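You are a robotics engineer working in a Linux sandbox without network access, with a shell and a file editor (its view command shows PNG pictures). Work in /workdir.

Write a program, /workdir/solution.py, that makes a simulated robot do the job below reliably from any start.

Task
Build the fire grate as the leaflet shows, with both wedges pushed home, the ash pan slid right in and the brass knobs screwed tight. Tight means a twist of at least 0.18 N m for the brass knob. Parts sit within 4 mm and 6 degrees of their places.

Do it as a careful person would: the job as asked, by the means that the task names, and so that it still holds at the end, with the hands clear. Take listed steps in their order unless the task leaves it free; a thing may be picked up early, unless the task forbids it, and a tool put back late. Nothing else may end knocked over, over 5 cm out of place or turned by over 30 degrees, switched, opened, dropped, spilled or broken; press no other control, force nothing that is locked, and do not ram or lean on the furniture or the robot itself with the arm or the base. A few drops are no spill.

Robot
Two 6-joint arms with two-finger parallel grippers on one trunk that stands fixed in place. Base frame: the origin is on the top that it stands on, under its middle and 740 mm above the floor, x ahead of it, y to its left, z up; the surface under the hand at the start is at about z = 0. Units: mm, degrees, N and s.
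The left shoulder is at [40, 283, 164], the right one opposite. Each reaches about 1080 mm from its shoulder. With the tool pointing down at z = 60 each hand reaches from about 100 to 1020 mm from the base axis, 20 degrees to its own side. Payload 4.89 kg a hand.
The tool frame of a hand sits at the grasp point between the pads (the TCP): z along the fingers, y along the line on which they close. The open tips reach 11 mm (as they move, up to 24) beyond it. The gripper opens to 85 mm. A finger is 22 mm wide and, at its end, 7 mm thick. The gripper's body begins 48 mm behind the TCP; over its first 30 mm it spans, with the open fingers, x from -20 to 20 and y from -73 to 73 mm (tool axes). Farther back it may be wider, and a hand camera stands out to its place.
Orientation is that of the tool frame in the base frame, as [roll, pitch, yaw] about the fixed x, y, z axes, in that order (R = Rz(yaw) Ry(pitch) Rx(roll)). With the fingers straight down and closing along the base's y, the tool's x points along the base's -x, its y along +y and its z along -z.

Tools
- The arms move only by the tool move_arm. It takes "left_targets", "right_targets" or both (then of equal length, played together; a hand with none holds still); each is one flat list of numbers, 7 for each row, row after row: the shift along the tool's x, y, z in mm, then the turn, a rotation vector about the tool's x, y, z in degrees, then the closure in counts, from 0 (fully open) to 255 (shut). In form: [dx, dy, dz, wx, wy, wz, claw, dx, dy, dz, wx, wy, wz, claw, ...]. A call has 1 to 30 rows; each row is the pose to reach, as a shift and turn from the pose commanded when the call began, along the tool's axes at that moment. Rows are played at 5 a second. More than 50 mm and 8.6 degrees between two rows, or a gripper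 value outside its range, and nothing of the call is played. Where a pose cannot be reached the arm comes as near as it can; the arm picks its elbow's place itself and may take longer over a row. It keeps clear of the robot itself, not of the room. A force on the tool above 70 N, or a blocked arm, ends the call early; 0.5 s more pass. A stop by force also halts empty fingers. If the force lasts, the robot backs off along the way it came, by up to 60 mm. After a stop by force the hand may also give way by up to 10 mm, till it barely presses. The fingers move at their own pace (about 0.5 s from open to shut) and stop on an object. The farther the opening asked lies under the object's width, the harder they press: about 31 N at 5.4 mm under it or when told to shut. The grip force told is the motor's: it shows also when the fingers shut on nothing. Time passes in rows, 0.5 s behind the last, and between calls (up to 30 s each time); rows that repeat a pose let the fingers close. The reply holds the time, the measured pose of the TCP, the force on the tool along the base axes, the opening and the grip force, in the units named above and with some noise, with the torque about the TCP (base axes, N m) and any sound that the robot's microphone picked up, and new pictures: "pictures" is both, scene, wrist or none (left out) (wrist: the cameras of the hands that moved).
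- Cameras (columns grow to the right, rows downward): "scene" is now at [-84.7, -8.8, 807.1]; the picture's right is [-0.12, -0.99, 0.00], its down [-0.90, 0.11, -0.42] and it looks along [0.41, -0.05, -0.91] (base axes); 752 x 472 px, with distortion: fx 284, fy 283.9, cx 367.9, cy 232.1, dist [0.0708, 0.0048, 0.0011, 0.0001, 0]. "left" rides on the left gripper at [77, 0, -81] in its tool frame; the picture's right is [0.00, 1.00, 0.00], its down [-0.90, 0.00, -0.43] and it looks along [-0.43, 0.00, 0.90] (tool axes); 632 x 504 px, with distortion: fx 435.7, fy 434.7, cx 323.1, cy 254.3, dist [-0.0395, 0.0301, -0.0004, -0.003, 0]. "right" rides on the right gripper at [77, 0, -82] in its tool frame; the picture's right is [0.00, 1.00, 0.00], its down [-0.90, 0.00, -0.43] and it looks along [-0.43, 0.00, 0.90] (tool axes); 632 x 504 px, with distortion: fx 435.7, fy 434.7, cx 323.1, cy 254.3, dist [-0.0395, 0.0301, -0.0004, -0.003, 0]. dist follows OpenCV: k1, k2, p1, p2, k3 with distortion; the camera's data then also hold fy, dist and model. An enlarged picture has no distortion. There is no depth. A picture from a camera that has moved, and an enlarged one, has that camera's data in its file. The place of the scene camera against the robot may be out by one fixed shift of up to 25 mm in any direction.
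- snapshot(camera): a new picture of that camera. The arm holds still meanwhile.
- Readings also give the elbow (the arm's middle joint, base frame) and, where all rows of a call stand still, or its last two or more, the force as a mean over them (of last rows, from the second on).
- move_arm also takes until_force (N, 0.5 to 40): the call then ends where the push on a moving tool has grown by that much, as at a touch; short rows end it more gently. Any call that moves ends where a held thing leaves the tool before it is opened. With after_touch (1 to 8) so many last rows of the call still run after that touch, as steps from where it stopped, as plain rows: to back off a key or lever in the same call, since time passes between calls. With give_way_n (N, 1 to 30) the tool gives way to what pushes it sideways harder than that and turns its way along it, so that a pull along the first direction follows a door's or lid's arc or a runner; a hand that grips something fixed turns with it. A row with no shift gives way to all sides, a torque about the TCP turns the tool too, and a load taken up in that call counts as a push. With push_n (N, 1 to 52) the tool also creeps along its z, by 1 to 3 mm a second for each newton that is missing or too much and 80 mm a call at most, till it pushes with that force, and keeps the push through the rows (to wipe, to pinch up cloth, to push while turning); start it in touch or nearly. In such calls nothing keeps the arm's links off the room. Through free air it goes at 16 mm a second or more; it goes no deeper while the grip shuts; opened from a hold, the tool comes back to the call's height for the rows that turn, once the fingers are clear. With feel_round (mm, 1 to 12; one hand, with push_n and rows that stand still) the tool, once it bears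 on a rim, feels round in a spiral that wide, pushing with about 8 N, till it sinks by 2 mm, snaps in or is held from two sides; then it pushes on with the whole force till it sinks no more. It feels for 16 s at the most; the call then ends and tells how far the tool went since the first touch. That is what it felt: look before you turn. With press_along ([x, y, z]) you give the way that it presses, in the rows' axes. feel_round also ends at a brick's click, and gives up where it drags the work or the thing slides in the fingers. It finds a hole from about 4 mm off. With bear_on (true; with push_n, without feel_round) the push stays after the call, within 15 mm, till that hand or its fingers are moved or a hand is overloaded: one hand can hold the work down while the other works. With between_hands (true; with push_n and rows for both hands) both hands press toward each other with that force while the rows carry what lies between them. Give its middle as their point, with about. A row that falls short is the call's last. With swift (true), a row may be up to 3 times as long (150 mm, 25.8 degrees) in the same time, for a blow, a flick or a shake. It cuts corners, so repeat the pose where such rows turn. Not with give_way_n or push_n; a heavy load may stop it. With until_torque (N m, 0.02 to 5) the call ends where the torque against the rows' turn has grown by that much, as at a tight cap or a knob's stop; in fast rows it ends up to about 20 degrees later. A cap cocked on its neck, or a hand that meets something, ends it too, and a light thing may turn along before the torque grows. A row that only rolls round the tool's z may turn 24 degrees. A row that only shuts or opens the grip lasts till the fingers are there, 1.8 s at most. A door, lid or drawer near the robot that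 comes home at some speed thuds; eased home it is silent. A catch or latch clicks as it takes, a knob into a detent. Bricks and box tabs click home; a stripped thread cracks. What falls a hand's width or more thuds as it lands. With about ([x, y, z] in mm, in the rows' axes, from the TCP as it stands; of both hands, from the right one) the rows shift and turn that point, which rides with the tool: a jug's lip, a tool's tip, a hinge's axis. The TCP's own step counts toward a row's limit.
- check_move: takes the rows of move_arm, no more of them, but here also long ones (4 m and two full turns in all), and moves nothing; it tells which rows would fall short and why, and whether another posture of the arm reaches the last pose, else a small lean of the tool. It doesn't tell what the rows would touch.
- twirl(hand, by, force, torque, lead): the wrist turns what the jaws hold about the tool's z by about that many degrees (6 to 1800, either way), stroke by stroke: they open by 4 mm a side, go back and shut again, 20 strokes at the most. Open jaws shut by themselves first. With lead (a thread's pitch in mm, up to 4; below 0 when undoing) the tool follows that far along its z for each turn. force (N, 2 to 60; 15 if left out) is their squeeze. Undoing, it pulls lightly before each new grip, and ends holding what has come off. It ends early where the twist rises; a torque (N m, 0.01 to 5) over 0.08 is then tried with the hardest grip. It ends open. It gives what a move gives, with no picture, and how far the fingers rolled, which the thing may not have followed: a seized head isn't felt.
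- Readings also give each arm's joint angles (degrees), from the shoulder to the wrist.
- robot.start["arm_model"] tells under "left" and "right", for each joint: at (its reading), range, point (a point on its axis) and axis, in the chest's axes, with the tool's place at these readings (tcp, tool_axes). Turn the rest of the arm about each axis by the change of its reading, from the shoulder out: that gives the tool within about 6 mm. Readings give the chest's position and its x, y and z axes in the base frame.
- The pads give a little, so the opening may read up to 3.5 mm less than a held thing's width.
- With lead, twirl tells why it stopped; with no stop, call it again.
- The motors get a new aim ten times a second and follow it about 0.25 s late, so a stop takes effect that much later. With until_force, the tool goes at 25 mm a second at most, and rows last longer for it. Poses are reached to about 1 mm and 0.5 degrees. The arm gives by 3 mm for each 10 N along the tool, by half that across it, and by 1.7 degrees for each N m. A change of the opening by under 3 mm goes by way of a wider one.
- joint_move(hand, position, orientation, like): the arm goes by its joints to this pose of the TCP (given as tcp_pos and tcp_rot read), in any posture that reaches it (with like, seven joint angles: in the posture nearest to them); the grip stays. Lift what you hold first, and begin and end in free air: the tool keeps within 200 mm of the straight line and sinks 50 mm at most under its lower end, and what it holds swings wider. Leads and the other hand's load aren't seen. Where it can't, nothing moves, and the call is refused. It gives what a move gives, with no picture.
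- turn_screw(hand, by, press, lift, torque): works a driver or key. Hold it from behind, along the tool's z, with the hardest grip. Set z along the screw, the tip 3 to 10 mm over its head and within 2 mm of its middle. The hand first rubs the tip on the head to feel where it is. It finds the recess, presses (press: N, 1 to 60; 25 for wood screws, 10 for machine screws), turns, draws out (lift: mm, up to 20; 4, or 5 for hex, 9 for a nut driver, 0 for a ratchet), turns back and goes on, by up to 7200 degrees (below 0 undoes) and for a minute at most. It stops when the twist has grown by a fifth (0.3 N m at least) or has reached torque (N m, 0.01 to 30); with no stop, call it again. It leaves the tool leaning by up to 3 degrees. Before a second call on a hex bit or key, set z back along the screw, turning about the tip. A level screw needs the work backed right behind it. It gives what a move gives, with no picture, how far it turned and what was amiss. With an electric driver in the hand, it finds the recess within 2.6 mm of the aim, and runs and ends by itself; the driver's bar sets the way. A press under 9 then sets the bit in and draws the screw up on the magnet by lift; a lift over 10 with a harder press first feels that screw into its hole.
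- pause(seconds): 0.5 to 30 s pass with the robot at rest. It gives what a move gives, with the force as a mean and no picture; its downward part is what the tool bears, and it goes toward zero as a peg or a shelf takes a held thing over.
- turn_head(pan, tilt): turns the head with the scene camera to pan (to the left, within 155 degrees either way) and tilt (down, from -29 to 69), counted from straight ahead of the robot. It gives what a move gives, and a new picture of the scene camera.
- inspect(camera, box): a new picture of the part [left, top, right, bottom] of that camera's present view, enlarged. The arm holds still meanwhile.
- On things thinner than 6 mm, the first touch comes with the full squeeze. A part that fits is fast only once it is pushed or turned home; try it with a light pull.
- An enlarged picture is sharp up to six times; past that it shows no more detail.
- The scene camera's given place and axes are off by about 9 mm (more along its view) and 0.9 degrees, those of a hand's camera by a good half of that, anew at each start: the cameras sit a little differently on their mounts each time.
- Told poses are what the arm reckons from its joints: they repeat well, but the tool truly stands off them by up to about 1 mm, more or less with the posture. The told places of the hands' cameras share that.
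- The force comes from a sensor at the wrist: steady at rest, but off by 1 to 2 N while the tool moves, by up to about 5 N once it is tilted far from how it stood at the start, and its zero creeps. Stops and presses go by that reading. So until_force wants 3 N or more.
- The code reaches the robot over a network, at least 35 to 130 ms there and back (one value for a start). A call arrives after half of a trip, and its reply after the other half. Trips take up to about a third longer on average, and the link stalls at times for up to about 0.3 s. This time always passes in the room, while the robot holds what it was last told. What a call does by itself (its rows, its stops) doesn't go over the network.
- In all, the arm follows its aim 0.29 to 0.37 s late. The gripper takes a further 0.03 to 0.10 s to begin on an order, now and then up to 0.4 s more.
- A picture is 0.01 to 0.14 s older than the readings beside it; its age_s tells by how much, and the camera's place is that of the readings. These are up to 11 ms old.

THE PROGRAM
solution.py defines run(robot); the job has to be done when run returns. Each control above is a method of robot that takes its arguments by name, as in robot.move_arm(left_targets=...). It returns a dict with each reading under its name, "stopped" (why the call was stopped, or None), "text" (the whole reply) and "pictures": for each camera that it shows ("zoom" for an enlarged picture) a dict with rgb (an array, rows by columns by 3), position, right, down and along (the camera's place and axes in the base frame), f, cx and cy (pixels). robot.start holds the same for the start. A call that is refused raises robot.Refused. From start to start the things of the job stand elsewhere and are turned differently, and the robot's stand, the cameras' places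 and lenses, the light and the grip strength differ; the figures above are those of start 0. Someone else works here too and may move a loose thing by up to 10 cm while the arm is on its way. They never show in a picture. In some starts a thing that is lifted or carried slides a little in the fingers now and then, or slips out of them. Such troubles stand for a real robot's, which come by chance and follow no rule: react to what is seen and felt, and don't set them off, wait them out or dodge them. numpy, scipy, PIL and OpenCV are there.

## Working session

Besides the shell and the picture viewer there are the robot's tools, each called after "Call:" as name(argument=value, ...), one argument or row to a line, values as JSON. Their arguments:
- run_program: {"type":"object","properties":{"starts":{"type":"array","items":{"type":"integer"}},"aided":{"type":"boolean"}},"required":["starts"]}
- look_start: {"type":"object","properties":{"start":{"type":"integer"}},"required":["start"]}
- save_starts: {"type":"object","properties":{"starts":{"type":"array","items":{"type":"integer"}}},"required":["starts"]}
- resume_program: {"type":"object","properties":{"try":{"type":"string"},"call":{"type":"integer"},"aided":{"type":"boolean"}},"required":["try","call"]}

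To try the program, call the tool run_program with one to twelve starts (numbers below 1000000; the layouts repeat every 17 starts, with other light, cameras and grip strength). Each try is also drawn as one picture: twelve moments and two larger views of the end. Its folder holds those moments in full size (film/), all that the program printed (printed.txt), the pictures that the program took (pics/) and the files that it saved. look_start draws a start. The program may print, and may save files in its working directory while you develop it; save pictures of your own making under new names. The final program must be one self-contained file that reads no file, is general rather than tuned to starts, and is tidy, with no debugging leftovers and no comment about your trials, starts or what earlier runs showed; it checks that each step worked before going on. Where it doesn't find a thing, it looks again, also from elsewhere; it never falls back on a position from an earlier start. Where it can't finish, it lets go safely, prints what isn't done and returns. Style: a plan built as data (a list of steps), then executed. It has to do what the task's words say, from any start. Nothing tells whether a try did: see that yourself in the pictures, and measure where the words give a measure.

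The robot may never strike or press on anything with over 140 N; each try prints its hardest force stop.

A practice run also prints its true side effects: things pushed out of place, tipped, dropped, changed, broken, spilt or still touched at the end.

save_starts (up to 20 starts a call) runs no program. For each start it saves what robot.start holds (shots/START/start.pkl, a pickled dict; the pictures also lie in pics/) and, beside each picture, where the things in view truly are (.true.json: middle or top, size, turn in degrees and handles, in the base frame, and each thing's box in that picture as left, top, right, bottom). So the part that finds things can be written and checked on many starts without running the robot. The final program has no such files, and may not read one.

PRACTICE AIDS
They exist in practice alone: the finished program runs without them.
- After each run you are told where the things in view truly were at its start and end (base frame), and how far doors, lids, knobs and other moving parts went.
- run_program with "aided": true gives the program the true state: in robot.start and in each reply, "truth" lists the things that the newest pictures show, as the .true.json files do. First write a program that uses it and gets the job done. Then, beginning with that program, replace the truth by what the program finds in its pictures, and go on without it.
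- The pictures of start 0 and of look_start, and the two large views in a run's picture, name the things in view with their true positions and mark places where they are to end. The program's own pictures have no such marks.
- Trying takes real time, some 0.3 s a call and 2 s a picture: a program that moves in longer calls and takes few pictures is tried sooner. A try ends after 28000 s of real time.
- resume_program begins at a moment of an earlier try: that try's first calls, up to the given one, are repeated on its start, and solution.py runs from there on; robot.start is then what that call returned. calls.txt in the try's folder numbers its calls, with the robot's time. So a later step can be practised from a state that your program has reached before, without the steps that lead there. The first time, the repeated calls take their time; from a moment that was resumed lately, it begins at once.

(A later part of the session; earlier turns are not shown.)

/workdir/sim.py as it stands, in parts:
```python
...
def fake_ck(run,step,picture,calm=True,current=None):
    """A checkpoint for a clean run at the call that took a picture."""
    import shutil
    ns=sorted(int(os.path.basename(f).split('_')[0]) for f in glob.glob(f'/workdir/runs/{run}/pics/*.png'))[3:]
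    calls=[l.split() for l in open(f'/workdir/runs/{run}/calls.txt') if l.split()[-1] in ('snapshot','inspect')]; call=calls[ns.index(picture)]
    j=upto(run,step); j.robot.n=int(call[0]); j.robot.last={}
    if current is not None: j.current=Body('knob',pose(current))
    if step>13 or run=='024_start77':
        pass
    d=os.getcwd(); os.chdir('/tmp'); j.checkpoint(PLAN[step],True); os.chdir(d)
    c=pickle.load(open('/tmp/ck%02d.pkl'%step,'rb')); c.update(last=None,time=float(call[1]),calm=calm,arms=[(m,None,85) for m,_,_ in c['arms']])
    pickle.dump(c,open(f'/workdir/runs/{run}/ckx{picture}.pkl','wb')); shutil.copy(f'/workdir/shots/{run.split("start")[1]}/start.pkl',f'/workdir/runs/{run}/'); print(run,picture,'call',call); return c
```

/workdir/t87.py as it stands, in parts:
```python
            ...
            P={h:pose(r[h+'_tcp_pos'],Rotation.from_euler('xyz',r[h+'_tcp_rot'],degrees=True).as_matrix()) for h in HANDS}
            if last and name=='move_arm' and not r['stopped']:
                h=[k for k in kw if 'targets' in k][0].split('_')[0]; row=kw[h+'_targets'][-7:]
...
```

Call:
run_program(
  starts=[131,132,133,134,135,136,137,138,139,140,141,142],
)

```text
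start 131: the program ran to its end; ended at 1481 s after 616 calls; force stops 0; side effects: none; picture: runs/036_start131/film.png
truly, at the start (base frame, mm): grate frame middle [367.0, 32.0, 44.0], turned -89.0 degrees; grate bar middle [313.0, 434.0, 20.0], turned -178.0 degrees; grate bar middle [307.0, 400.0, 20.0], turned 1.0 degrees; grate bar middle [190.0, 132.0, 20.0], turned 82.0 degrees; grate bar middle [186.0, 322.0, 20.0], turned 94.0 degrees; grate bar middle [302.0, 353.0, 20.0], turned 10.0 degrees; grate bar middle [316.0, 274.0, 20.0], turned 22.0 degrees; flat keeper middle [307.0, -273.0, 4.0], turned -88.0 degrees; bright wedge middle [373.0, -179.0, 9.0], turned 136.0 degrees; front post middle [445.0, -306.0, 69.0], turned -90.0 degrees; bright wedge middle [395.0, -273.0, 9.0], turned -87.0 degrees; front post middle [445.0, -364.0, 69.0], turned -90.0 degrees; plain rail middle [254.0, -273.0, 6.0], turned -90.0 degrees; twisted rail middle [132.0, -179.0, 6.0], turned -65.0 degrees; arched fireback middle [515.0, -260.0, 54.0], turned -90.0 degrees; ash pan middle [547.0, 353.0, 14.0], turned 34.0 degrees
truly, at the end (base frame, mm): grate frame middle [367.0, 32.0, 44.0], turned -89.0 degrees; grate bar middle [372.0, 64.0, 63.0], turned -179.0 degrees; grate bar middle [373.0, -30.0, 63.0], turned 0.0 degrees; grate bar middle [372.0, 1.0, 63.0], turned 0.0 degrees; grate bar middle [371.0, 95.0, 63.0], turned -179.0 degrees; grate bar middle [372.0, 32.0, 63.0], turned -179.0 degrees; grate bar middle [374.0, -61.0, 63.0], turned 0.0 degrees; grate bar middle [371.0, 126.0, 63.0], turned 1.0 degrees; flat keeper middle [373.0, 33.0, 62.0], turned -89.0 degrees; bright wedge middle [371.0, 156.0, 75.0], turned 91.0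 degrees; front post middle [277.0, -91.0, 83.0], turned -92.0 degrees; bright wedge middle [373.0, -91.0, 75.0], turned -89.0 degrees; front post middle [274.0, 153.0, 83.0], turned -2.0 degrees; plain rail middle [276.0, 31.0, 86.0], turned 91.0 degrees; twisted rail middle [275.0, 31.0, 132.0], turned -89.0 degrees; arched fireback middle [465.0, 34.0, 86.0], turned -89.0 degrees
bar 1: 0.4 mm from its place
bar 7: 0.4 mm from its place
bar 2: 0.2 mm from its place
bar 6: 0.4 mm from its place
bar 3: 0.4 mm from its place
bar 5: 0.6 mm from its place
bar 4: 0.1 mm from its place
Trouble: the fingers met something on their way to the keeper
keeper: 0.8 mm from its place
left wedge in: 2.6 mm from its place
left wedge home: 2.5 mm from its place
right wedge in: 2.4 mm from its place
right wedge home: 2.3 mm from its place
fireback: 0.5 mm from its place
ash pan in: 47.8 mm from its place
ash pan home: 1.6 mm from its place
left post: 0.3 mm from its place
right post: 0.2 mm from its place
plain rail: 0.8 mm from its place
twisted rail: 0.8 mm from its place
left knob in: 4.3 mm from its place
left knob home: 0.2 mm from its place
right knob in: 4.6 mm from its place
right knob home: 0.8 mm from its place
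The grate is built.

start 132: the program ran to its end; ended at 1466 s after 611 calls; force stops 0; side effects: none; picture: runs/036_start132/film.png
truly, at the start (base frame, mm): grate frame middle [334.0, 83.0, 44.0], turned 89.0 degrees; grate bar middle [157.0, 180.0, 20.0], turned -122.0 degrees; grate bar middle [282.0, 408.0, 20.0], turned -6.0 degrees; grate bar middle [332.0, 508.0, 20.0], turned -51.0 degrees; grate bar middle [286.0, 342.0, 20.0], turned -1.0 degrees; grate bar middle [265.0, 291.0, 20.0], turned -4.0 degrees; grate bar middle [509.0, 147.0, 20.0], turned -103.0 degrees; grate bar middle [129.0, -6.0, 20.0], turned 91.0 degrees; flat keeper middle [307.0, -265.0, 4.0], turned -89.0 degrees; bright wedge middle [380.0, -150.0, 9.0], turned -107.0 degrees; front post middle [445.0, -306.0, 69.0], turned -90.0 degrees; bright wedge middle [386.0, -313.0, 9.0], turned -104.0 degrees; front post middle [445.0, -364.0, 69.0], turned -90.0 degrees; plain rail middle [257.0, -262.0, 6.0], turned -88.0 degrees; twisted rail middle [135.0, -222.0, 6.0], turned 119.0 degrees; arched fireback middle [515.0, -260.0, 54.0], turned -90.0 degrees
truly, at the end (base frame, mm): grate frame middle [334.0, 83.0, 44.0], turned 89.0 degrees; grate bar middle [327.0, -11.0, 63.0], turned 179.0 degrees; grate bar middle [327.0, 52.0, 63.0], turned -1.0 degrees; grate bar middle [330.0, 176.0, 63.0], turned 179.0 degrees; grate bar middle [329.0, 145.0, 63.0], turned -1.0 degrees; grate bar middle [329.0, 113.0, 63.0], turned -1.0 degrees; grate bar middle [328.0, 20.0, 63.0], turned 179.0 degrees; grate bar middle [328.0, 83.0, 63.0], turned 179.0 degrees; flat keeper middle [329.0, 83.0, 62.0], turned -91.0 degrees; bright wedge middle [326.0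, -41.0, 75.0], turned -91.0 degrees; front post middle [423.0, -41.0, 83.0], turned -93.0 degrees; bright wedge middle [330.0, 206.0, 75.0], turned 89.0 degrees; front post middle [427.0, 203.0, 83.0], turned -95.0 degrees; plain rail middle [425.0, 81.0, 86.0], turned -91.0 degrees; twisted rail middle [425.0, 82.0, 132.0], turned 89.0 degrees; arched fireback middle [236.0, 84.0, 86.0], turned 89.0 degrees
bar 1: 0.3 mm from its place
bar 7: 0.4 mm from its place
bar 2: 0.3 mm from its place
bar 6: 0.3 mm from its place
bar 3: 0.4 mm from its place
bar 5: 0.3 mm from its place
bar 4: 0.4 mm from its place
keeper: 0.5 mm from its place
left wedge in: 2.7 mm from its place
left wedge home: 2.6 mm from its place
right wedge in: 2.2 mm from its place
right wedge home: 2.3 mm from its place
fireback: 0.1 mm from its place
ash pan in: 47.3 mm from its place
ash pan home: 1.0 mm from its place
left post: 0.5 mm from its place
right post: 0.3 mm from its place
plain rail: 1.0 mm from its place
twisted rail: 0.6 mm from its place
left knob in: 4.5 mm from its place
left knob home: 0.2 mm from its place
right knob in: 4.0 mm from its place
right knob home: 0.4 mm from its place
The grate is built.

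start 133: the program ran to its end; ended at 1448 s after 568 calls; force stops 0; side effects: none; picture: runs/036_start133/film.png
truly, at the start (base frame, mm): grate frame middle [418.0, 50.0, 44.0], turned -87.0 degrees; grate bar middle [359.0, 469.0, 20.0], turned 21.0 degrees; grate bar middle [271.0, 326.0, 20.0], turned 86.0 degrees; grate bar middle [363.0, 292.0, 20.0], turned 84.0 degrees; grate bar middle [208.0, 283.0, 20.0], turned -104.0 degrees; grate bar middle [127.0, 203.0, 20.0], turned 71.0 degrees; grate bar middle [173.0, 36.0, 20.0], turned 152.0 degrees; flat keeper middle [459.0, -447.0, 4.0], turned 179.0 degrees; bright wedge middle [435.0, -188.0, 9.0], turned -2.0 degrees; front post middle [445.0, -306.0, 69.0], turned -90.0 degrees; bright wedge middle [372.0, -298.0, 9.0], turned -89.0 degrees; front post middle [445.0, -364.0, 69.0], turned -90.0 degrees; plain rail middle [253.0, -283.0, 6.0], turned -90.0 degrees; twisted rail middle [153.0, -167.0, 6.0], turned 93.0 degrees; arched fireback middle [515.0, -260.0, 54.0], turned -90.0 degrees; ash pan middle [591.0, 370.0, 14.0], turned -94.0 degrees
truly, at the end (base frame, mm): grate frame middle [418.0, 50.0, 44.0], turned -87.0 degrees; grate bar middle [429.0, -43.0, 63.0], turned 3.0 degrees; grate bar middle [418.0, 144.0, 63.0], turned 3.0 degrees; grate bar middle [425.0, 19.0, 63.0], turned 3.0 degrees; grate bar middle [420.0, 113.0, 63.0], turned 3.0 degrees; grate bar middle [423.0, 50.0, 63.0], turned 3.0 degrees; grate bar middle [421.0, 81.0, 63.0], turned -177.0 degrees; grate bar middle [427.0, -12.0, 63.0], turned -177.0 degrees; flat keeper middle [423.0, 50.0, 62.0], turned -87.0 degrees; bright wedge middle [416.0, 173.0, 75.0], turned 93.0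 degrees; front post middle [333.0, -77.0, 83.0], turned -90.0 degrees; bright wedge middle [429.0, -74.0, 75.0], turned -87.0 degrees; front post middle [319.0, 167.0, 83.0], turned 1.0 degrees; plain rail middle [326.0, 45.0, 86.0], turned -87.0 degrees; twisted rail middle [326.0, 45.0, 132.0], turned 93.0 degrees; arched fireback middle [515.0, 55.0, 86.0], turned -87.0 degrees
bar 1: 0.4 mm from its place
bar 7: 0.3 mm from its place
bar 2: 0.5 mm from its place
bar 6: 0.1 mm from its place
bar 3: 0.2 mm from its place
bar 5: 0.6 mm from its place
bar 4: 0.5 mm from its place
keeper: 0.5 mm from its place
left wedge in: 1.7 mm from its place
left wedge home: 2.6 mm from its place
right wedge in: 2.2 mm from its place
right wedge home: 2.1 mm from its place
fireback: 0.4 mm from its place
ash pan in: 46.7 mm from its place
ash pan home: 0.7 mm from its place
left post: 0.1 mm from its place
right post: 0.3 mm from its place
plain rail: 0.3 mm from its place
twisted rail: 0.5 mm from its place
left knob in: 4.4 mm from its place
left knob home: 0.2 mm from its place
right knob in: 4.4 mm from its place
right knob home: 0.3 mm from its place
The grate is built.

start 134: the program ran to its end; ended at 1416 s after 555 calls; force stops 0; side effects: none; picture: runs/036_start134/film.png
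truly, at the start (base frame, mm): grate frame middle [406.0, 46.0, 44.0], turned -87.0 degrees; grate bar middle [381.0, 526.0, 20.0], turned -87.0 degrees; grate bar middle [410.0, 319.0, 20.0], turned 86.0 degrees; grate bar middle [248.0, 430.0, 20.0], turned -4.0 degrees; grate bar middle [221.0, 348.0, 20.0], turned 20.0 degrees; grate bar middle [245.0, 165.0, 20.0], turned -101.0 degrees; grate bar middle [239.0, -37.0, 20.0], turned 87.0 degrees; grate bar middle [126.0, 51.0, 20.0], turned -65.0 degrees; flat keeper middle [307.0, -257.0, 4.0], turned -101.0 degrees; bright wedge middle [381.0, -165.0, 9.0], turned -85.0 degrees; front post middle [445.0, -306.0, 69.0], turned -90.0 degrees; bright wedge middle [389.0, -287.0, 9.0], turned 137.0 degrees; front post middle [445.0, -364.0, 69.0], turned -90.0 degrees; plain rail middle [81.0, -212.0, 6.0], turned -124.0 degrees; twisted rail middle [227.0, -292.0, 6.0], turned -91.0 degrees; arched fireback middle [515.0, -260.0, 54.0], turned -90.0 degrees
truly, at the end (base frame, mm): grate frame middle [406.0, 46.0, 44.0], turned -87.0 degrees; grate bar middle [407.0, 140.0, 63.0], turned -177.0 degrees; grate bar middle [416.0, -47.0, 63.0], turned 3.0 degrees; grate bar middle [414.0, -16.0, 63.0], turned 2.0 degrees; grate bar middle [413.0, 15.0, 63.0], turned 3.0 degrees; grate bar middle [410.0, 78.0, 63.0], turned -177.0 degrees; grate bar middle [408.0, 109.0, 63.0], turned 3.0 degrees; grate bar middle [411.0, 46.0, 63.0], turned 3.0 degrees; flat keeper middle [411.0, 46.0, 62.0], turned -87.0 degrees; bright wedge middle [417.0, -77.0, 75.0], turned -87.0 degrees; front post middle [320.0, -80.0, 83.0], turned -91.0 degrees; bright wedge middle [405.0, 170.0, 75.0], turned 93.0 degrees; front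 post middle [309.0, 164.0, 83.0], turned -1.0 degrees; plain rail middle [314.0, 42.0, 86.0], turned 93.0 degrees; twisted rail middle [315.0, 42.0, 132.0], turned -87.0 degrees; arched fireback middle [504.0, 50.0, 86.0], turned -87.0 degrees
bar 1: 0.2 mm from its place
bar 7: 0.5 mm from its place
bar 2: 0.7 mm from its place
bar 6: 0.3 mm from its place
bar 3: 0.2 mm from its place
bar 5: 0.5 mm from its place
bar 4: 0.4 mm from its place
keeper: 0.2 mm from its place
left wedge in: 1.9 mm from its place
left wedge home: 1.9 mm from its place
right wedge in: 2.7 mm from its place
right wedge home: 2.6 mm from its place
fireback: 0.7 mm from its place
ash pan in: 46.9 mm from its place
ash pan home: 0.9 mm from its place
left post: 0.3 mm from its place
right post: 0.4 mm from its place
plain rail: 0.3 mm from its place
twisted rail: 0.6 mm from its place
left knob in: 4.2 mm from its place
left knob home: 0.3 mm from its place
right knob in: 4.2 mm from its place
right knob home: 0.2 mm from its place
The grate is built.

start 135: the program ran to its end; ended at 1387 s after 559 calls; force stops 0; side effects: none; picture: runs/036_start135/film.png
truly, at the start (base frame, mm): grate frame middle [399.0, 68.0, 44.0], turned -93.0 degrees; grate bar middle [280.0, 290.0, 20.0], turned -14.0 degrees; grate bar middle [259.0, 412.0, 20.0], turned -15.0 degrees; grate bar middle [275.0, 353.0, 20.0], turned 8.0 degrees; grate bar middle [311.0, 563.0, 20.0], turned -165.0 degrees; grate bar middle [131.0, 57.0, 20.0], turned -7.0 degrees; grate bar middle [177.0, 154.0, 20.0], turned -154.0 degrees; flat keeper middle [266.0, -275.0, 4.0], turned -86.0 degrees; bright wedge middle [366.0, -184.0, 9.0], turned -117.0 degrees; front post middle [445.0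, -306.0, 69.0], turned -90.0 degrees; bright wedge middle [351.0, -303.0, 9.0], turned 151.0 degrees; front post middle [445.0, -364.0, 69.0], turned -90.0 degrees; plain rail middle [46.0, -193.0, 6.0], turned 106.0 degrees; twisted rail middle [183.0, -217.0, 6.0], turned -105.0 degrees; arched fireback middle [515.0, -260.0, 54.0], turned -90.0 degrees; ash pan middle [571.0, 375.0, 14.0], turned 40.0 degrees
truly, at the end (base frame, mm): grate frame middle [399.0, 68.0, 44.0], turned -93.0 degrees; grate bar middle [409.0, 161.0, 63.0], turned 177.0 degrees; grate bar middle [405.0, 99.0, 63.0], turned -3.0 degrees; grate bar middle [402.0, 37.0, 63.0], turned -3.0 degrees; grate bar middle [401.0, 6.0, 63.0], turned -3.0 degrees; grate bar middle [408.0, 130.0, 63.0], turned 177.0 degrees; grate bar middle [404.0, 68.0, 63.0], turned -3.0 degrees; grate bar middle [399.0, -25.0, 63.0], turned 177.0 degrees; flat keeper middle [404.0, 67.0, 62.0], turned -93.0 degrees; bright wedge middle [398.0, -56.0, 75.0], turned -93.0 degrees; front post middle [300.0, -49.0, 83.0], turned -97.0 degrees; bright wedge middle [411.0, 192.0, 75.0], turned 87.0 degrees; front post middle [314.0, 195.0, 83.0], turned -7.0 degrees; plain rail middle [307.0, 73.0, 86.0], turned -93.0 degrees; twisted rail middle [307.0, 74.0, 132.0], turned -93.0 degrees; arched fireback middle [496.0, 63.0, 86.0], turned -93.0 degrees
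bar 1: 0.4 mm from its place
bar 7: 0.5 mm from its place
bar 2: 0.4 mm from its place
bar 6: 0.5 mm from its place
bar 3: 0.5 mm from its place
bar 5: 0.3 mm from its place
bar 4: 0.1 mm from its place
keeper: 0.5 mm from its place
left wedge in: 1.9 mm from its place
left wedge home: 2.0 mm from its place
right wedge in: 1.9 mm from its place
right wedge home: 1.9 mm from its place
fireback: 0.3 mm from its place
ash pan in: 49.3 mm from its place
ash pan home: 0.8 mm from its place
left post: 0.4 mm from its place
right post: 0.4 mm from its place
plain rail: 0.0 mm from its place
twisted rail: 0.3 mm from its place
left knob in: 4.4 mm from its place
left knob home: 0.1 mm from its place
right knob in: 4.6 mm from its place
right knob home: 0.2 mm from its place
The grate is built.

start 136: the program ran to its end; ended at 1540 s after 639 calls; force stops 0; side effects: none; picture: runs/036_start136/film.png
truly, at the start (base frame, mm): grate frame middle [371.0, 14.0, 44.0], turned 89.0 degrees; grate bar middle [270.0, 440.0, 20.0], turned -8.0 degrees; grate bar middle [49.0, 177.0, 20.0], turned -97.0 degrees; grate bar middle [418.0, 313.0, 20.0], turned 84.0 degrees; grate bar middle [233.0, 321.0, 20.0], turned 7.0 degrees; grate bar middle [252.0, 275.0, 20.0], turned 5.0 degrees; grate bar middle [294.0, 207.0, 20.0], turned 2.0 degrees; grate bar middle [285.0, 172.0, 20.0], turned 0.0 degrees; flat keeper middle [318.0, -391.0, 4.0], turned 99.0 degrees; bright wedge middle [486.0, -166.0, 9.0], turned -20.0 degrees; front post middle [445.0, -356.0, 69.0], turned -90.0 degrees; bright wedge middle [389.0, -322.0, 9.0], turned -78.0 degrees; front post middle [445.0, -414.0, 69.0], turned -90.0 degrees; plain rail middle [173.0, -18.0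, 6.0], turned -91.0 degrees; twisted rail middle [132.0, -250.0, 6.0], turned 14.0 degrees; arched fireback middle [515.0, -310.0, 54.0], turned -90.0 degrees
truly, at the end (base frame, mm): grate frame middle [371.0, 14.0, 44.0], turned 89.0 degrees; grate bar middle [365.0, -48.0, 63.0], turned -1.0 degrees; grate bar middle [366.0, 14.0, 63.0], turned -1.0 degrees; grate bar middle [364.0, -79.0, 63.0], turned -1.0 degrees; grate bar middle [365.0, -17.0, 63.0], turned -1.0 degrees; grate bar middle [368.0, 76.0, 63.0], turned -1.0 degrees; grate bar middle [369.0, 107.0, 63.0], turned -1.0 degrees; grate bar middle [366.0, 45.0, 63.0], turned -1.0 degrees; flat keeper middle [366.0, 14.0, 62.0], turned 89.0 degrees; bright wedge middle [369.0, 138.0, 75.0], turned 89.0 degrees; front post middle [460.0, -110.0, 83.0], turned -95.0 degrees; bright wedge middle [363.0, -109.0, 75.0], turned -91.0 degrees; front post middle [466.0, 134.0, 83.0], turned -95.0 degrees; plain rail middle [463.0, 12.0, 86.0], turned -91.0 degrees; twisted rail middle [462.0, 12.0, 132.0], turned 89.0 degrees; arched fireback middle [273.0, 16.0, 86.0], turned 89.0 degrees
bar 1: 0.3 mm from its place
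bar 7: 0.5 mm from its place
bar 2: 0.3 mm from its place
bar 6: 0.3 mm from its place
bar 3: 0.6 mm from its place
bar 5: 0.7 mm from its place
bar 4: 0.3 mm from its place
keeper: 0.7 mm from its place
left wedge in: 1.9 mm from its place
left wedge home: 2.9 mm from its place
right wedge in: 2.0 mm from its place
right wedge home: 1.9 mm from its place
fireback: 0.3 mm from its place
Trouble: the pan met something on its way in
ash pan in: 46.7 mm from its place
ash pan home: 0.9 mm from its place
left post: 0.5 mm from its place
right post: 0.6 mm from its place
plain rail: 0.8 mm from its place
twisted rail: 0.5 mm from its place
left knob in: 4.5 mm from its place
left knob home: 0.6 mm from its place
right knob in: 4.1 mm from its place
right knob home: 0.4 mm from its place
The grate is built.

start 137: the program ran to its end; ended at 1467 s after 591 calls; force stops 0; side effects: none; picture: runs/036_start137/film.png
truly, at the start (base frame, mm): grate frame middle [354.0, 19.0, 44.0], turned -101.0 degrees; grate bar middle [251.0, 471.0, 20.0], turned 163.0 degrees; grate bar middle [261.0, 396.0, 20.0], turned -7.0 degrees; grate bar middle [232.0, 329.0, 20.0], turned 3.0 degrees; grate bar middle [134.0, 288.0, 20.0], turned -3.0 degrees; grate bar middle [200.0, 252.0, 20.0], turned -3.0 degrees; grate bar middle [154.0, 204.0, 20.0], turned -3.0 degrees; grate bar middle [146.0, 30.0, 20.0], turned 124.0 degrees; flat keeper middle [265.0, -320.0, 4.0], turned -90.0 degrees; bright wedge middle [317.0, -221.0, 9.0], turned 125.0 degrees; front post middle [395.0, -356.0, 69.0], turned -90.0 degrees; bright wedge middle [336.0, -316.0, 9.0], turned 124.0 degrees; front post middle [395.0, -414.0, 69.0], turned -90.0 degrees; plain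 rail middle [205.0, -315.0, 6.0], turned 92.0 degrees; twisted rail middle [105.0, -226.0, 6.0], turned -107.0 degrees; arched fireback middle [465.0, -310.0, 54.0], turned -90.0 degrees
truly, at the end (base frame, mm): grate frame middle [354.0, 19.0, 44.0], turned -101.0 degrees; grate bar middle [348.0, -43.0, 63.0], turned 169.0 degrees; grate bar middle [342.0, -74.0, 63.0], turned -11.0 degrees; grate bar middle [377.0, 110.0, 63.0], turned -11.0 degrees; grate bar middle [359.0, 18.0, 63.0], turned -10.0 degrees; grate bar middle [365.0, 49.0, 63.0], turned -11.0 degrees; grate bar middle [371.0, 79.0, 63.0], turned -11.0 degrees; grate bar middle [353.0, -12.0, 63.0], turned 169.0 degrees; flat keeper middle [359.0, 18.0, 62.0], turned -101.0 degrees; bright wedge middle [336.0, -103.0, 75.0], turned -101.0 degrees; front post middle [241.0, -84.0, 83.0], turned -104.0 degrees; bright wedge middle [381.0, 140.0, 75.0], turned 79.0 degrees; front post middle [286.0, 156.0, 83.0], turned -14.0 degrees; plain rail middle [264.0, 36.0, 86.0], turned -101.0 degrees; twisted rail middle [264.0, 35.0, 132.0], turned -100.0 degrees; arched fireback middle [451.0, 1.0, 86.0], turned -101.0 degrees
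bar 1: 0.4 mm from its place
bar 7: 0.4 mm from its place
bar 2: 0.6 mm from its place
bar 6: 0.1 mm from its place
bar 3: 0.2 mm from its place
bar 5: 0.4 mm from its place
bar 4: 0.6 mm from its place
keeper: 0.2 mm from its place
left wedge in: 2.3 mm from its place
left wedge home: 2.4 mm from its place
right wedge in: 2.4 mm from its place
right wedge home: 2.3 mm from its place
fireback: 0.2 mm from its place
ash pan in: 48.5 mm from its place
ash pan home: 0.8 mm from its place
left post: 0.3 mm from its place
right post: 0.3 mm from its place
plain rail: 1.0 mm from its place
twisted rail: 0.7 mm from its place
left knob in: 4.3 mm from its place
left knob home: 0.3 mm from its place
right knob in: 4.6 mm from its place
right knob home: 0.3 mm from its place
The grate is built.

start 138: the program ran to its end; ended at 1105 s after 526 calls; force stops 0; side effects: none; picture: runs/036_start138/film.png
truly, at the start (base frame, mm): grate frame middle [395.0, 59.0, 44.0], turned -89.0 degrees; grate bar middle [70.0, 199.0, 20.0], turned 89.0 degrees; grate bar middle [198.0, 408.0, 20.0], turned 126.0 degrees; grate bar middle [287.0, 258.0, 20.0], turned -12.0 degrees; grate bar middle [173.0, 119.0, 20.0], turned 138.0 degrees; grate bar middle [156.0, 10.0, 20.0], turned 174.0 degrees; flat keeper middle [429.0, -464.0, 4.0], turned -178.0 degrees; bright wedge middle [367.0, -183.0, 9.0], turned 123.0 degrees; front post middle [445.0, -306.0, 69.0], turned -90.0 degrees; bright wedge middle [364.0, -284.0, 9.0], turned -65.0 degrees; front post middle [445.0, -364.0, 69.0], turned -90.0 degrees; plain rail middle [250.0, -297.0, 6.0], turned -73.0 degrees; twisted rail middle [112.0, -190.0, 6.0], turned 78.0 degrees; arched fireback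 middle [515.0, -260.0, 54.0], turned -90.0 degrees; ash pan middle [515.0, 415.0, 14.0], turned -84.0 degrees; brass knob middle [425.0, -126.0, 17.0], turned 178.0 degrees
truly, at the end (base frame, mm): grate frame middle [395.0, 59.0, 44.0], turned -89.0 degrees; grate bar middle [400.0, 90.0, 63.0], turned -179.0 degrees; grate bar middle [401.0, 59.0, 63.0], turned 1.0 degrees; grate bar middle [402.0, -35.0, 63.0], turned -179.0 degrees; grate bar middle [401.0, 27.0, 63.0], turned -179.0 degrees; grate bar middle [399.0, 152.0, 63.0], turned 1.0 degrees; grate bar middle [399.0, 121.0, 63.0], turned -179.0 degrees; grate bar middle [401.0, -3.0, 63.0], turned -179.0 degrees; flat keeper middle [401.0, 59.0, 62.0], turned -89.0 degrees; bright wedge middle [398.0, 183.0, 75.0], turned 91.0 degrees; front post middle [445.0, -306.0, 69.0], turned -90.0 degrees; bright wedge middle [402.0, -64.0, 75.0], turned -89.0 degrees; front post middle [445.0, -364.0, 69.0], turned -90.0 degrees; plain rail middle [250.0, -297.0, 6.0], turned -73.0 degrees; twisted rail middle [112.0, -190.0, 6.0], turned 78.0 degrees; arched fireback middle [493.0, 61.0, 86.0], turned -89.0 degrees
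bar 1: 0.2 mm from its place
bar 7: 0.3 mm from its place
bar 2: 0.3 mm from its place
bar 6: 0.2 mm from its place
bar 3: 0.2 mm from its place
bar 5: 0.3 mm from its place
Trouble: the left arm ended 0 mm short (stopped in row 14 (left hand): the held thing left the tool; the commanded pose is now the measured one)
bar 4: 0.2 mm from its place
keeper: 0.7 mm from its place
left wedge in: 2.2 mm from its place
left wedge home: 2.2 mm from its place
right wedge in: 1.7 mm from its place
right wedge home: 2.7 mm from its place
fireback: 0.2 mm from its place
ash pan in: 48.9 mm from its place
Trouble: the pan is not seen in its place
Trouble: no hand can bring the pan to its place
Trouble: no hand can bring the pan to its place
Trouble: no hand can bring the pan to its place
Trouble: no hand can bring the pan to its place
Trouble: no hand can bring the pan to its place
Trouble: no hand can bring the pan to its place
Trouble: no hand can bring the pan to its place
Not done: ash pan in, ash pan home, left post, right post, plain rail, twisted rail, left knob in, left knob home, right knob in, right knob home

start 139: the program ran to its end; ended at 1585 s after 622 calls; force stops 0; side effects: none; picture: runs/036_start139/film.png
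truly, at the start (base frame, mm): grate frame middle [409.0, -27.0, 44.0], turned -87.0 degrees; grate bar middle [293.0, 332.0, 20.0], turned -2.0 degrees; grate bar middle [117.0, 264.0, 20.0], turned -178.0 degrees; grate bar middle [284.0, 422.0, 20.0], turned 146.0 degrees; grate bar middle [323.0, 250.0, 20.0], turned -9.0 degrees; grate bar middle [224.0, -28.0, 20.0], turned -61.0 degrees; grate bar middle [263.0, 175.0, 20.0], turned 12.0 degrees; grate bar middle [126.0, 85.0, 20.0], turned 166.0 degrees; flat keeper middle [303.0, -384.0, 4.0], turned -89.0 degrees; bright wedge middle [421.0, -286.0, 9.0], turned 88.0 degrees; front post middle [445.0, -406.0, 69.0], turned -90.0 degrees; bright wedge middle [390.0, -378.0, 9.0], turned 137.0 degrees; front post middle [445.0, -464.0, 69.0], turned -90.0 degrees; plain rail middle [199.0, -363.0, 6.0], turned -82.0 degrees; twisted rail middle [76.0, -221.0, 6.0], turned -95.0 degrees; arched fireback middle [515.0, -360.0, 54.0], turned -90.0 degrees
truly, at the end (base frame, mm): grate frame middle [409.0, -27.0, 44.0], turned -87.0 degrees; grate bar middle [409.0, 66.0, 63.0], turned 3.0 degrees; grate bar middle [414.0, -27.0, 63.0], turned -177.0 degrees; grate bar middle [416.0, -58.0, 63.0], turned -177.0 degrees; grate bar middle [411.0, 36.0, 63.0], turned 3.0 degrees; grate bar middle [417.0, -89.0, 63.0], turned 3.0 degrees; grate bar middle [419.0, -120.0, 63.0], turned 3.0 degrees; grate bar middle [412.0, 4.0, 63.0], turned -177.0 degrees; flat keeper middle [415.0, -27.0, 62.0], turned -87.0 degrees; bright wedge middle [421.0, -150.0, 75.0], turned -87.0 degrees; front post middle [311.0, 90.0, 83.0], turned -90.0 degrees; bright wedge middle [408.0, 96.0, 75.0], turned 93.0 degrees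; front post middle [323.0, -154.0, 83.0], turned -90.0 degrees; plain rail middle [317.0, -32.0, 86.0], turned 93.0 degrees; twisted rail middle [317.0, -32.0, 132.0], turned 93.0 degrees; arched fireback middle [507.0, -22.0, 86.0], turned -87.0 degrees
bar 1: 0.1 mm from its place
bar 7: 0.4 mm from its place
bar 2: 0.4 mm from its place
bar 6: 0.5 mm from its place
bar 3: 0.3 mm from its place
bar 5: 0.1 mm from its place
bar 4: 0.6 mm from its place
keeper: 0.8 mm from its place
left wedge in: 1.8 mm from its place
left wedge home: 2.9 mm from its place
right wedge in: 2.5 mm from its place
right wedge home: 2.6 mm from its place
fireback: 0.2 mm from its place
Trouble: the fingers closed to 0.0 mm on the pan
ash pan in: 46.8 mm from its place
ash pan home: 0.8 mm from its place
left post: 0.5 mm from its place
right post: 0.4 mm from its place
plain rail: 1.3 mm from its place
twisted rail: 1.0 mm from its place
left knob in: 4.5 mm from its place
left knob home: 0.3 mm from its place
right knob in: 4.6 mm from its place
right knob home: 0.2 mm from its place
The grate is built.

start 140: the program ran to its end; ended at 1560 s after 633 calls; force stops 0; side effects: none; picture: runs/036_start140/film.png
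truly, at the start (base frame, mm): grate frame middle [323.0, -69.0, 44.0], turned 9.0 degrees; grate bar middle [240.0, 467.0, 20.0], turned -171.0 degrees; grate bar middle [95.0, 303.0, 20.0], turned -178.0 degrees; grate bar middle [232.0, 124.0, 20.0], turned 176.0 degrees; grate bar middle [222.0, 255.0, 20.0], turned 2.0 degrees; grate bar middle [287.0, 211.0, 20.0], turned 7.0 degrees; grate bar middle [266.0, 172.0, 20.0], turned -1.0 degrees; grate bar middle [462.0, 138.0, 20.0], turned 17.0 degrees; flat keeper middle [317.0, -488.0, 4.0], turned 98.0 degrees; bright wedge middle [346.0, -294.0, 9.0], turned -113.0 degrees; front post middle [445.0, -406.0, 69.0], turned -90.0 degrees; bright wedge middle [397.0, -382.0, 9.0], turned -97.0 degrees; front post middle [445.0, -464.0, 69.0], turned -90.0 degrees; plain rail middle [260.0, -370.0, 6.0], turned -90.0 degrees; twisted rail middle [185.0, -382.0, 6.0], turned -85.0 degrees; arched fireback middle [515.0, -360.0, 54.0], turned -90.0 degrees
truly, at the end (base frame, mm): grate frame middle [323.0, -69.0, 44.0], turned 9.0 degrees; grate bar middle [353.0, -60.0, 63.0], turned 99.0 degrees; grate bar middle [322.0, -64.0, 63.0], turned 99.0 degrees; grate bar middle [415.0, -50.0, 63.0], turned -81.0 degrees; grate bar middle [292.0, -69.0, 63.0], turned 98.0 degrees; grate bar middle [261.0, -73.0, 63.0], turned -82.0 degrees; grate bar middle [384.0, -55.0, 63.0], turned -81.0 degrees; grate bar middle [230.0, -77.0, 63.0], turned 99.0 degrees; flat keeper middle [322.0, -64.0, 62.0], turned -171.0 degrees; bright wedge middle [200.0, -82.0, 75.0], turned -171.0 degrees; front post middle [458.0, -141.0, 83.0], turned -175.0 degrees; bright wedge middle [444.0, -45.0, 75.0], turned 9.0 degrees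; front post middle [216.0, -178.0, 83.0], turned -175.0 degrees; plain rail middle [337.0, -160.0, 86.0], turned 9.0 degrees; twisted rail middle [337.0, -160.0, 132.0], turned -171.0 degrees; arched fireback middle [309.0, 29.0, 86.0], turned 9.0 degrees
bar 1: 0.2 mm from its place
bar 7: 0.3 mm from its place
bar 2: 0.1 mm from its place
bar 6: 0.4 mm from its place
bar 3: 0.6 mm from its place
bar 5: 0.3 mm from its place
bar 4: 0.3 mm from its place
keeper: 0.4 mm from its place
left wedge in: 2.5 mm from its place
left wedge home: 2.4 mm from its place
right wedge in: 1.7 mm from its place
right wedge home: 2.6 mm from its place
fireback: 0.9 mm from its place
ash pan in: 45.7 mm from its place
ash pan home: 0.8 mm from its place
left post: 0.2 mm from its place
right post: 0.2 mm from its place
plain rail: 0.6 mm from its place
twisted rail: 0.9 mm from its place
left knob in: 4.4 mm from its place
left knob home: 0.3 mm from its place
right knob in: 4.3 mm from its place
right knob home: 0.3 mm from its place
The grate is built.

start 141: the program ran to its end; ended at 1618 s after 645 calls; force stops 0; side effects: none; picture: runs/036_start141/film.png
truly, at the start (base frame, mm): grate frame middle [364.0, 57.0, 44.0], turned -89.0 degrees; grate bar middle [337.0, 514.0, 20.0], turned -163.0 degrees; grate bar middle [240.0, 453.0, 20.0], turned -2.0 degrees; grate bar middle [333.0, 384.0, 20.0], turned 26.0 degrees; grate bar middle [136.0, 70.0, 20.0], turned -63.0 degrees; grate bar middle [280.0, 312.0, 20.0], turned 3.0 degrees; grate bar middle [109.0, 207.0, 20.0], turned -1.0 degrees; grate bar middle [440.0, 332.0, 20.0], turned -93.0 degrees; flat keeper middle [262.0, -246.0, 4.0], turned -91.0 degrees; bright wedge middle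 [314.0, -138.0, 9.0], turned -122.0 degrees; front post middle [395.0, -306.0, 69.0], turned -90.0 degrees; bright wedge middle [312.0, -341.0, 9.0], turned 112.0 degrees; front post middle [395.0, -364.0, 69.0], turned -90.0 degrees; plain rail middle [215.0, -229.0, 6.0], turned 91.0 degrees; twisted rail middle [144.0, -264.0, 6.0], turned -91.0 degrees; arched fireback middle [465.0, -260.0, 54.0], turned -90.0 degrees
truly, at the end (base frame, mm): grate frame middle [364.0, 57.0, 44.0], turned -89.0 degrees; grate bar middle [367.0, 150.0, 63.0], turned -179.0 degrees; grate bar middle [369.0, 88.0, 63.0], turned 1.0 degrees; grate bar middle [372.0, -36.0, 63.0], turned 1.0 degrees; grate bar middle [370.0, 26.0, 63.0], turned 1.0 degrees; grate bar middle [371.0, -5.0, 63.0], turned 1.0 degrees; grate bar middle [369.0, 57.0, 63.0], turned 1.0 degrees; grate bar middle [368.0, 119.0, 63.0], turned -179.0 degrees; flat keeper middle [370.0, 57.0, 62.0], turned -89.0 degrees; bright wedge middle [367.0, 181.0, 75.0], turned 91.0 degrees; front post middle [275.0, -67.0, 83.0], turned -92.0 degrees; bright wedge middle [373.0, -66.0, 75.0], turned -89.0 degrees; front post middle [270.0, 177.0, 83.0], turned -2.0 degrees; plain rail middle [272.0, 55.0, 86.0], turned -89.0 degrees; twisted rail middle [272.0, 55.0, 132.0], turned -89.0 degrees; arched fireback middle [462.0, 59.0, 86.0], turned -89.0 degrees
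bar 1: 0.2 mm from its place
bar 7: 0.4 mm from its place
bar 2: 0.1 mm from its place
bar 6: 0.3 mm from its place
bar 3: 0.3 mm from its place
bar 5: 0.3 mm from its place
bar 4: 0.7 mm from its place
Trouble: the right arm ended 156 mm short (stopped in row 9 (right hand): the held thing left the tool; the commanded pose is now the measured one)
keeper: 0.5 mm from its place
left wedge in: 2.4 mm from its place
left wedge home: 2.3 mm from its place
right wedge in: 2.6 mm from its place
right wedge home: 2.5 mm from its place
fireback: 0.5 mm from its place
ash pan in: 46.6 mm from its place
ash pan home: 1.4 mm from its place
left post: 0.6 mm from its place
right post: 0.3 mm from its place
Trouble: the right arm ended 98 mm short (stopped in row 10 (right hand): the held thing left the tool; the commanded pose is now the measured one)
plain rail: 0.4 mm from its place
twisted rail: 0.5 mm from its place
left knob in: 4.3 mm from its place
left knob home: 0.7 mm from its place
right knob in: 4.7 mm from its place
right knob home: 0.2 mm from its place
The grate is built.

start 142: the program ran to its end; ended at 1847 s after 729 calls; force stops 0; side effects: none; picture: runs/036_start142/film.png
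truly, at the start (base frame, mm): grate frame middle [300.0, 67.0, 44.0], turned -3.0 degrees; grate bar middle [286.0, 535.0, 20.0], turned 0.0 degrees; grate bar middle [227.0, 483.0, 20.0], turned 7.0 degrees; grate bar middle [244.0, 347.0, 20.0], turned -31.0 degrees; grate bar middle [350.0, 341.0, 20.0], turned -82.0 degrees; grate bar middle [87.0, 258.0, 20.0], turned 50.0 degrees; grate bar middle [291.0, 222.0, 20.0], turned -180.0 degrees; flat keeper middle [254.0, -205.0, 4.0], turned -83.0 degrees; bright wedge middle [346.0, -158.0, 9.0], turned 29.0 degrees; front post middle [395.0, -256.0, 69.0], turned -90.0 degrees; bright wedge middle [326.0, -324.0, 9.0], turned -38.0 degrees; front post middle [395.0, -314.0, 69.0], turned -90.0 degrees; plain rail middle [44.0, -279.0, 6.0], turned -172.0 degrees; twisted rail middle [91.0, 4.0, 6.0], turned 91.0 degrees; arched fireback middle [465.0, -210.0, 54.0], turned -90.0 degrees; ash pan middle [554.0, 443.0, 14.0], turned 114.0 degrees
truly, at the end (base frame, mm): grate frame middle [300.0, 67.0, 44.0], turned -3.0 degrees; grate bar middle [207.0, 77.0, 63.0], turned -93.0 degrees; grate bar middle [363.0, 69.0, 63.0], turned -93.0 degrees; grate bar middle [300.0, 72.0, 63.0], turned -93.0 degrees; grate bar middle [332.0, 70.0, 63.0], turned -94.0 degrees; grate bar middle [238.0, 76.0, 63.0], turned -93.0 degrees; grate bar middle [269.0, 74.0, 63.0], turned -93.0 degrees; grate bar middle [394.0, 66.0, 63.0], turned 87.0 degrees; flat keeper middle [301.0, 72.0, 62.0], turned -3.0 degrees; bright wedge middle [177.0, 80.0, 75.0], turned 176.0 degrees; front post middle [417.0, -32.0, 83.0], turned -7.0 degrees; bright wedge middle [425.0, 64.0, 75.0], turned -4.0 degrees; front post middle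 [173.0, -18.0, 83.0], turned -7.0 degrees; plain rail middle [295.0, -25.0, 86.0], turned 177.0 degrees; twisted rail middle [295.0, -25.0, 132.0], turned -3.0 degrees; arched fireback middle [306.0, 165.0, 86.0], turned -3.0 degrees
bar 1: 0.1 mm from its place
bar 7: 0.3 mm from its place
bar 2: 0.4 mm from its place
Trouble: the left arm ended 297 mm short (stopped in row 1 (left hand): the held thing left the tool; the commanded pose is now the measured one)
bar 6: 0.4 mm from its place
bar 3: 0.1 mm from its place
bar 5: 0.4 mm from its place
bar 4: 0.4 mm from its place
keeper: 0.5 mm from its place
left wedge in: 2.3 mm from its place
left wedge home: 2.3 mm from its place
right wedge in: 1.9 mm from its place
right wedge home: 1.8 mm from its place
fireback: 0.2 mm from its place
ash pan in: 47.2 mm from its place
ash pan home: 0.7 mm from its place
left post: 0.2 mm from its place
right post: 0.4 mm from its place
Trouble: the plain rail did not come up (stopped in row 13 (left hand): the held thing left the tool; the commanded pose is now the measured one)
Trouble: there is no clear way for the left arm
Trouble: the left arm ended 356 mm short (stopped in row 11 (left hand): the held thing left the tool; the commanded pose is now the measured one)
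plain rail: 0.2 mm from its place
twisted rail: 0.3 mm from its place
left knob in: 4.5 mm from its place
left knob home: 0.6 mm from its place
right knob in: 4.5 mm from its place
right knob home: 0.2 mm from its place
The grate is built.
```

```bash
cd /workdir && ls runs/036_start138/pics/*.png | sed 's/.*\///; s/.png//' | sort -n | tail -85 | tr '\n' ' '; echo; grep -n "" runs/036_start138/calls.txt | sed -n 355,420p | cut -d: -f2 | sed 's/ s / /; s/move_arm/m/; s/snapshot/S/; s/inspect/I/' | tr '\n' ';'
```

```text
349_zoom 364_right 365_zoom 366_zoom 373_right 374_zoom 375_zoom 385_right 386_zoom 387_zoom 393_right 400_right 401_zoom 402_zoom 409_right 410_zoom 411_zoom 416_left 421_left 422_zoom 425_left 426_zoom 427_zoom 439_left 440_zoom 441_zoom 450_left 451_zoom 452_zoom 456_zoom 459_left 462_left 464_left 467_right 469_right 471_zoom 472_zoom 475_left 477_left 479_left 482_right 484_right 486_zoom 487_zoom 489_left 492_left 494_left 497_right 499_right 501_zoom 502_zoom 505_left 508_left 510_left 514_right 516_right 518_zoom 519_zoom 521_left 523_left 525_left 528_right 530_right 532_zoom 533_zoom 537_left 540_left 542_left 545_right 547_right 549_zoom 550_zoom 552_left 554_left 557_left 561_right 563_right 565_zoom 566_zoom 568_left 570_left 572_left 575_right 577_right 579_zoom 
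355 707.6 S;356 707.7 I;357 707.9 I;358 709.8 m;359 711.5 m;360 714.8 m;361 716.4 m;362 718.4 m;363 720.2 m;364 720.3 S;365 720.4 I;366 720.5 I;367 725.1 m;368 729.1 m;369 731.9 m;370 732.0 S;371 734.0 m;372 736.6 m;373 737.9 m;374 741.6 m;375 741.7 S;376 741.8 I;377 747.1 m;378 751.7 m;379 751.9 S;380 752.0 I;381 752.1 I;382 754.6 m;383 757.6 m;384 760.0 m;385 761.2 m;386 763.0 m;387 764.8 m;388 767.1 m;389 768.5 m;390 770.5 m;391 772.1 m;392 772.2 S;393 772.3 I;394 772.4 I;395 777.4 m;396 779.5 m;397 781.4 m;398 786.0 m;399 790.2 m;400 796.8 m;401 799.4 m;402 801.2 m;403 801.3 S;404 801.5 I;405 801.6 I;406 806.6 m;407 810.0 m;408 810.1 I;409 814.5 m;410 817.8 m;411 817.9 S;412 822.3 m;413 826.4 m;414 826.5 S;415 831.2 m;416 831.3 S;417 834.4 m;418 838.0 m;419 838.1 S;420 842.8 m;
```

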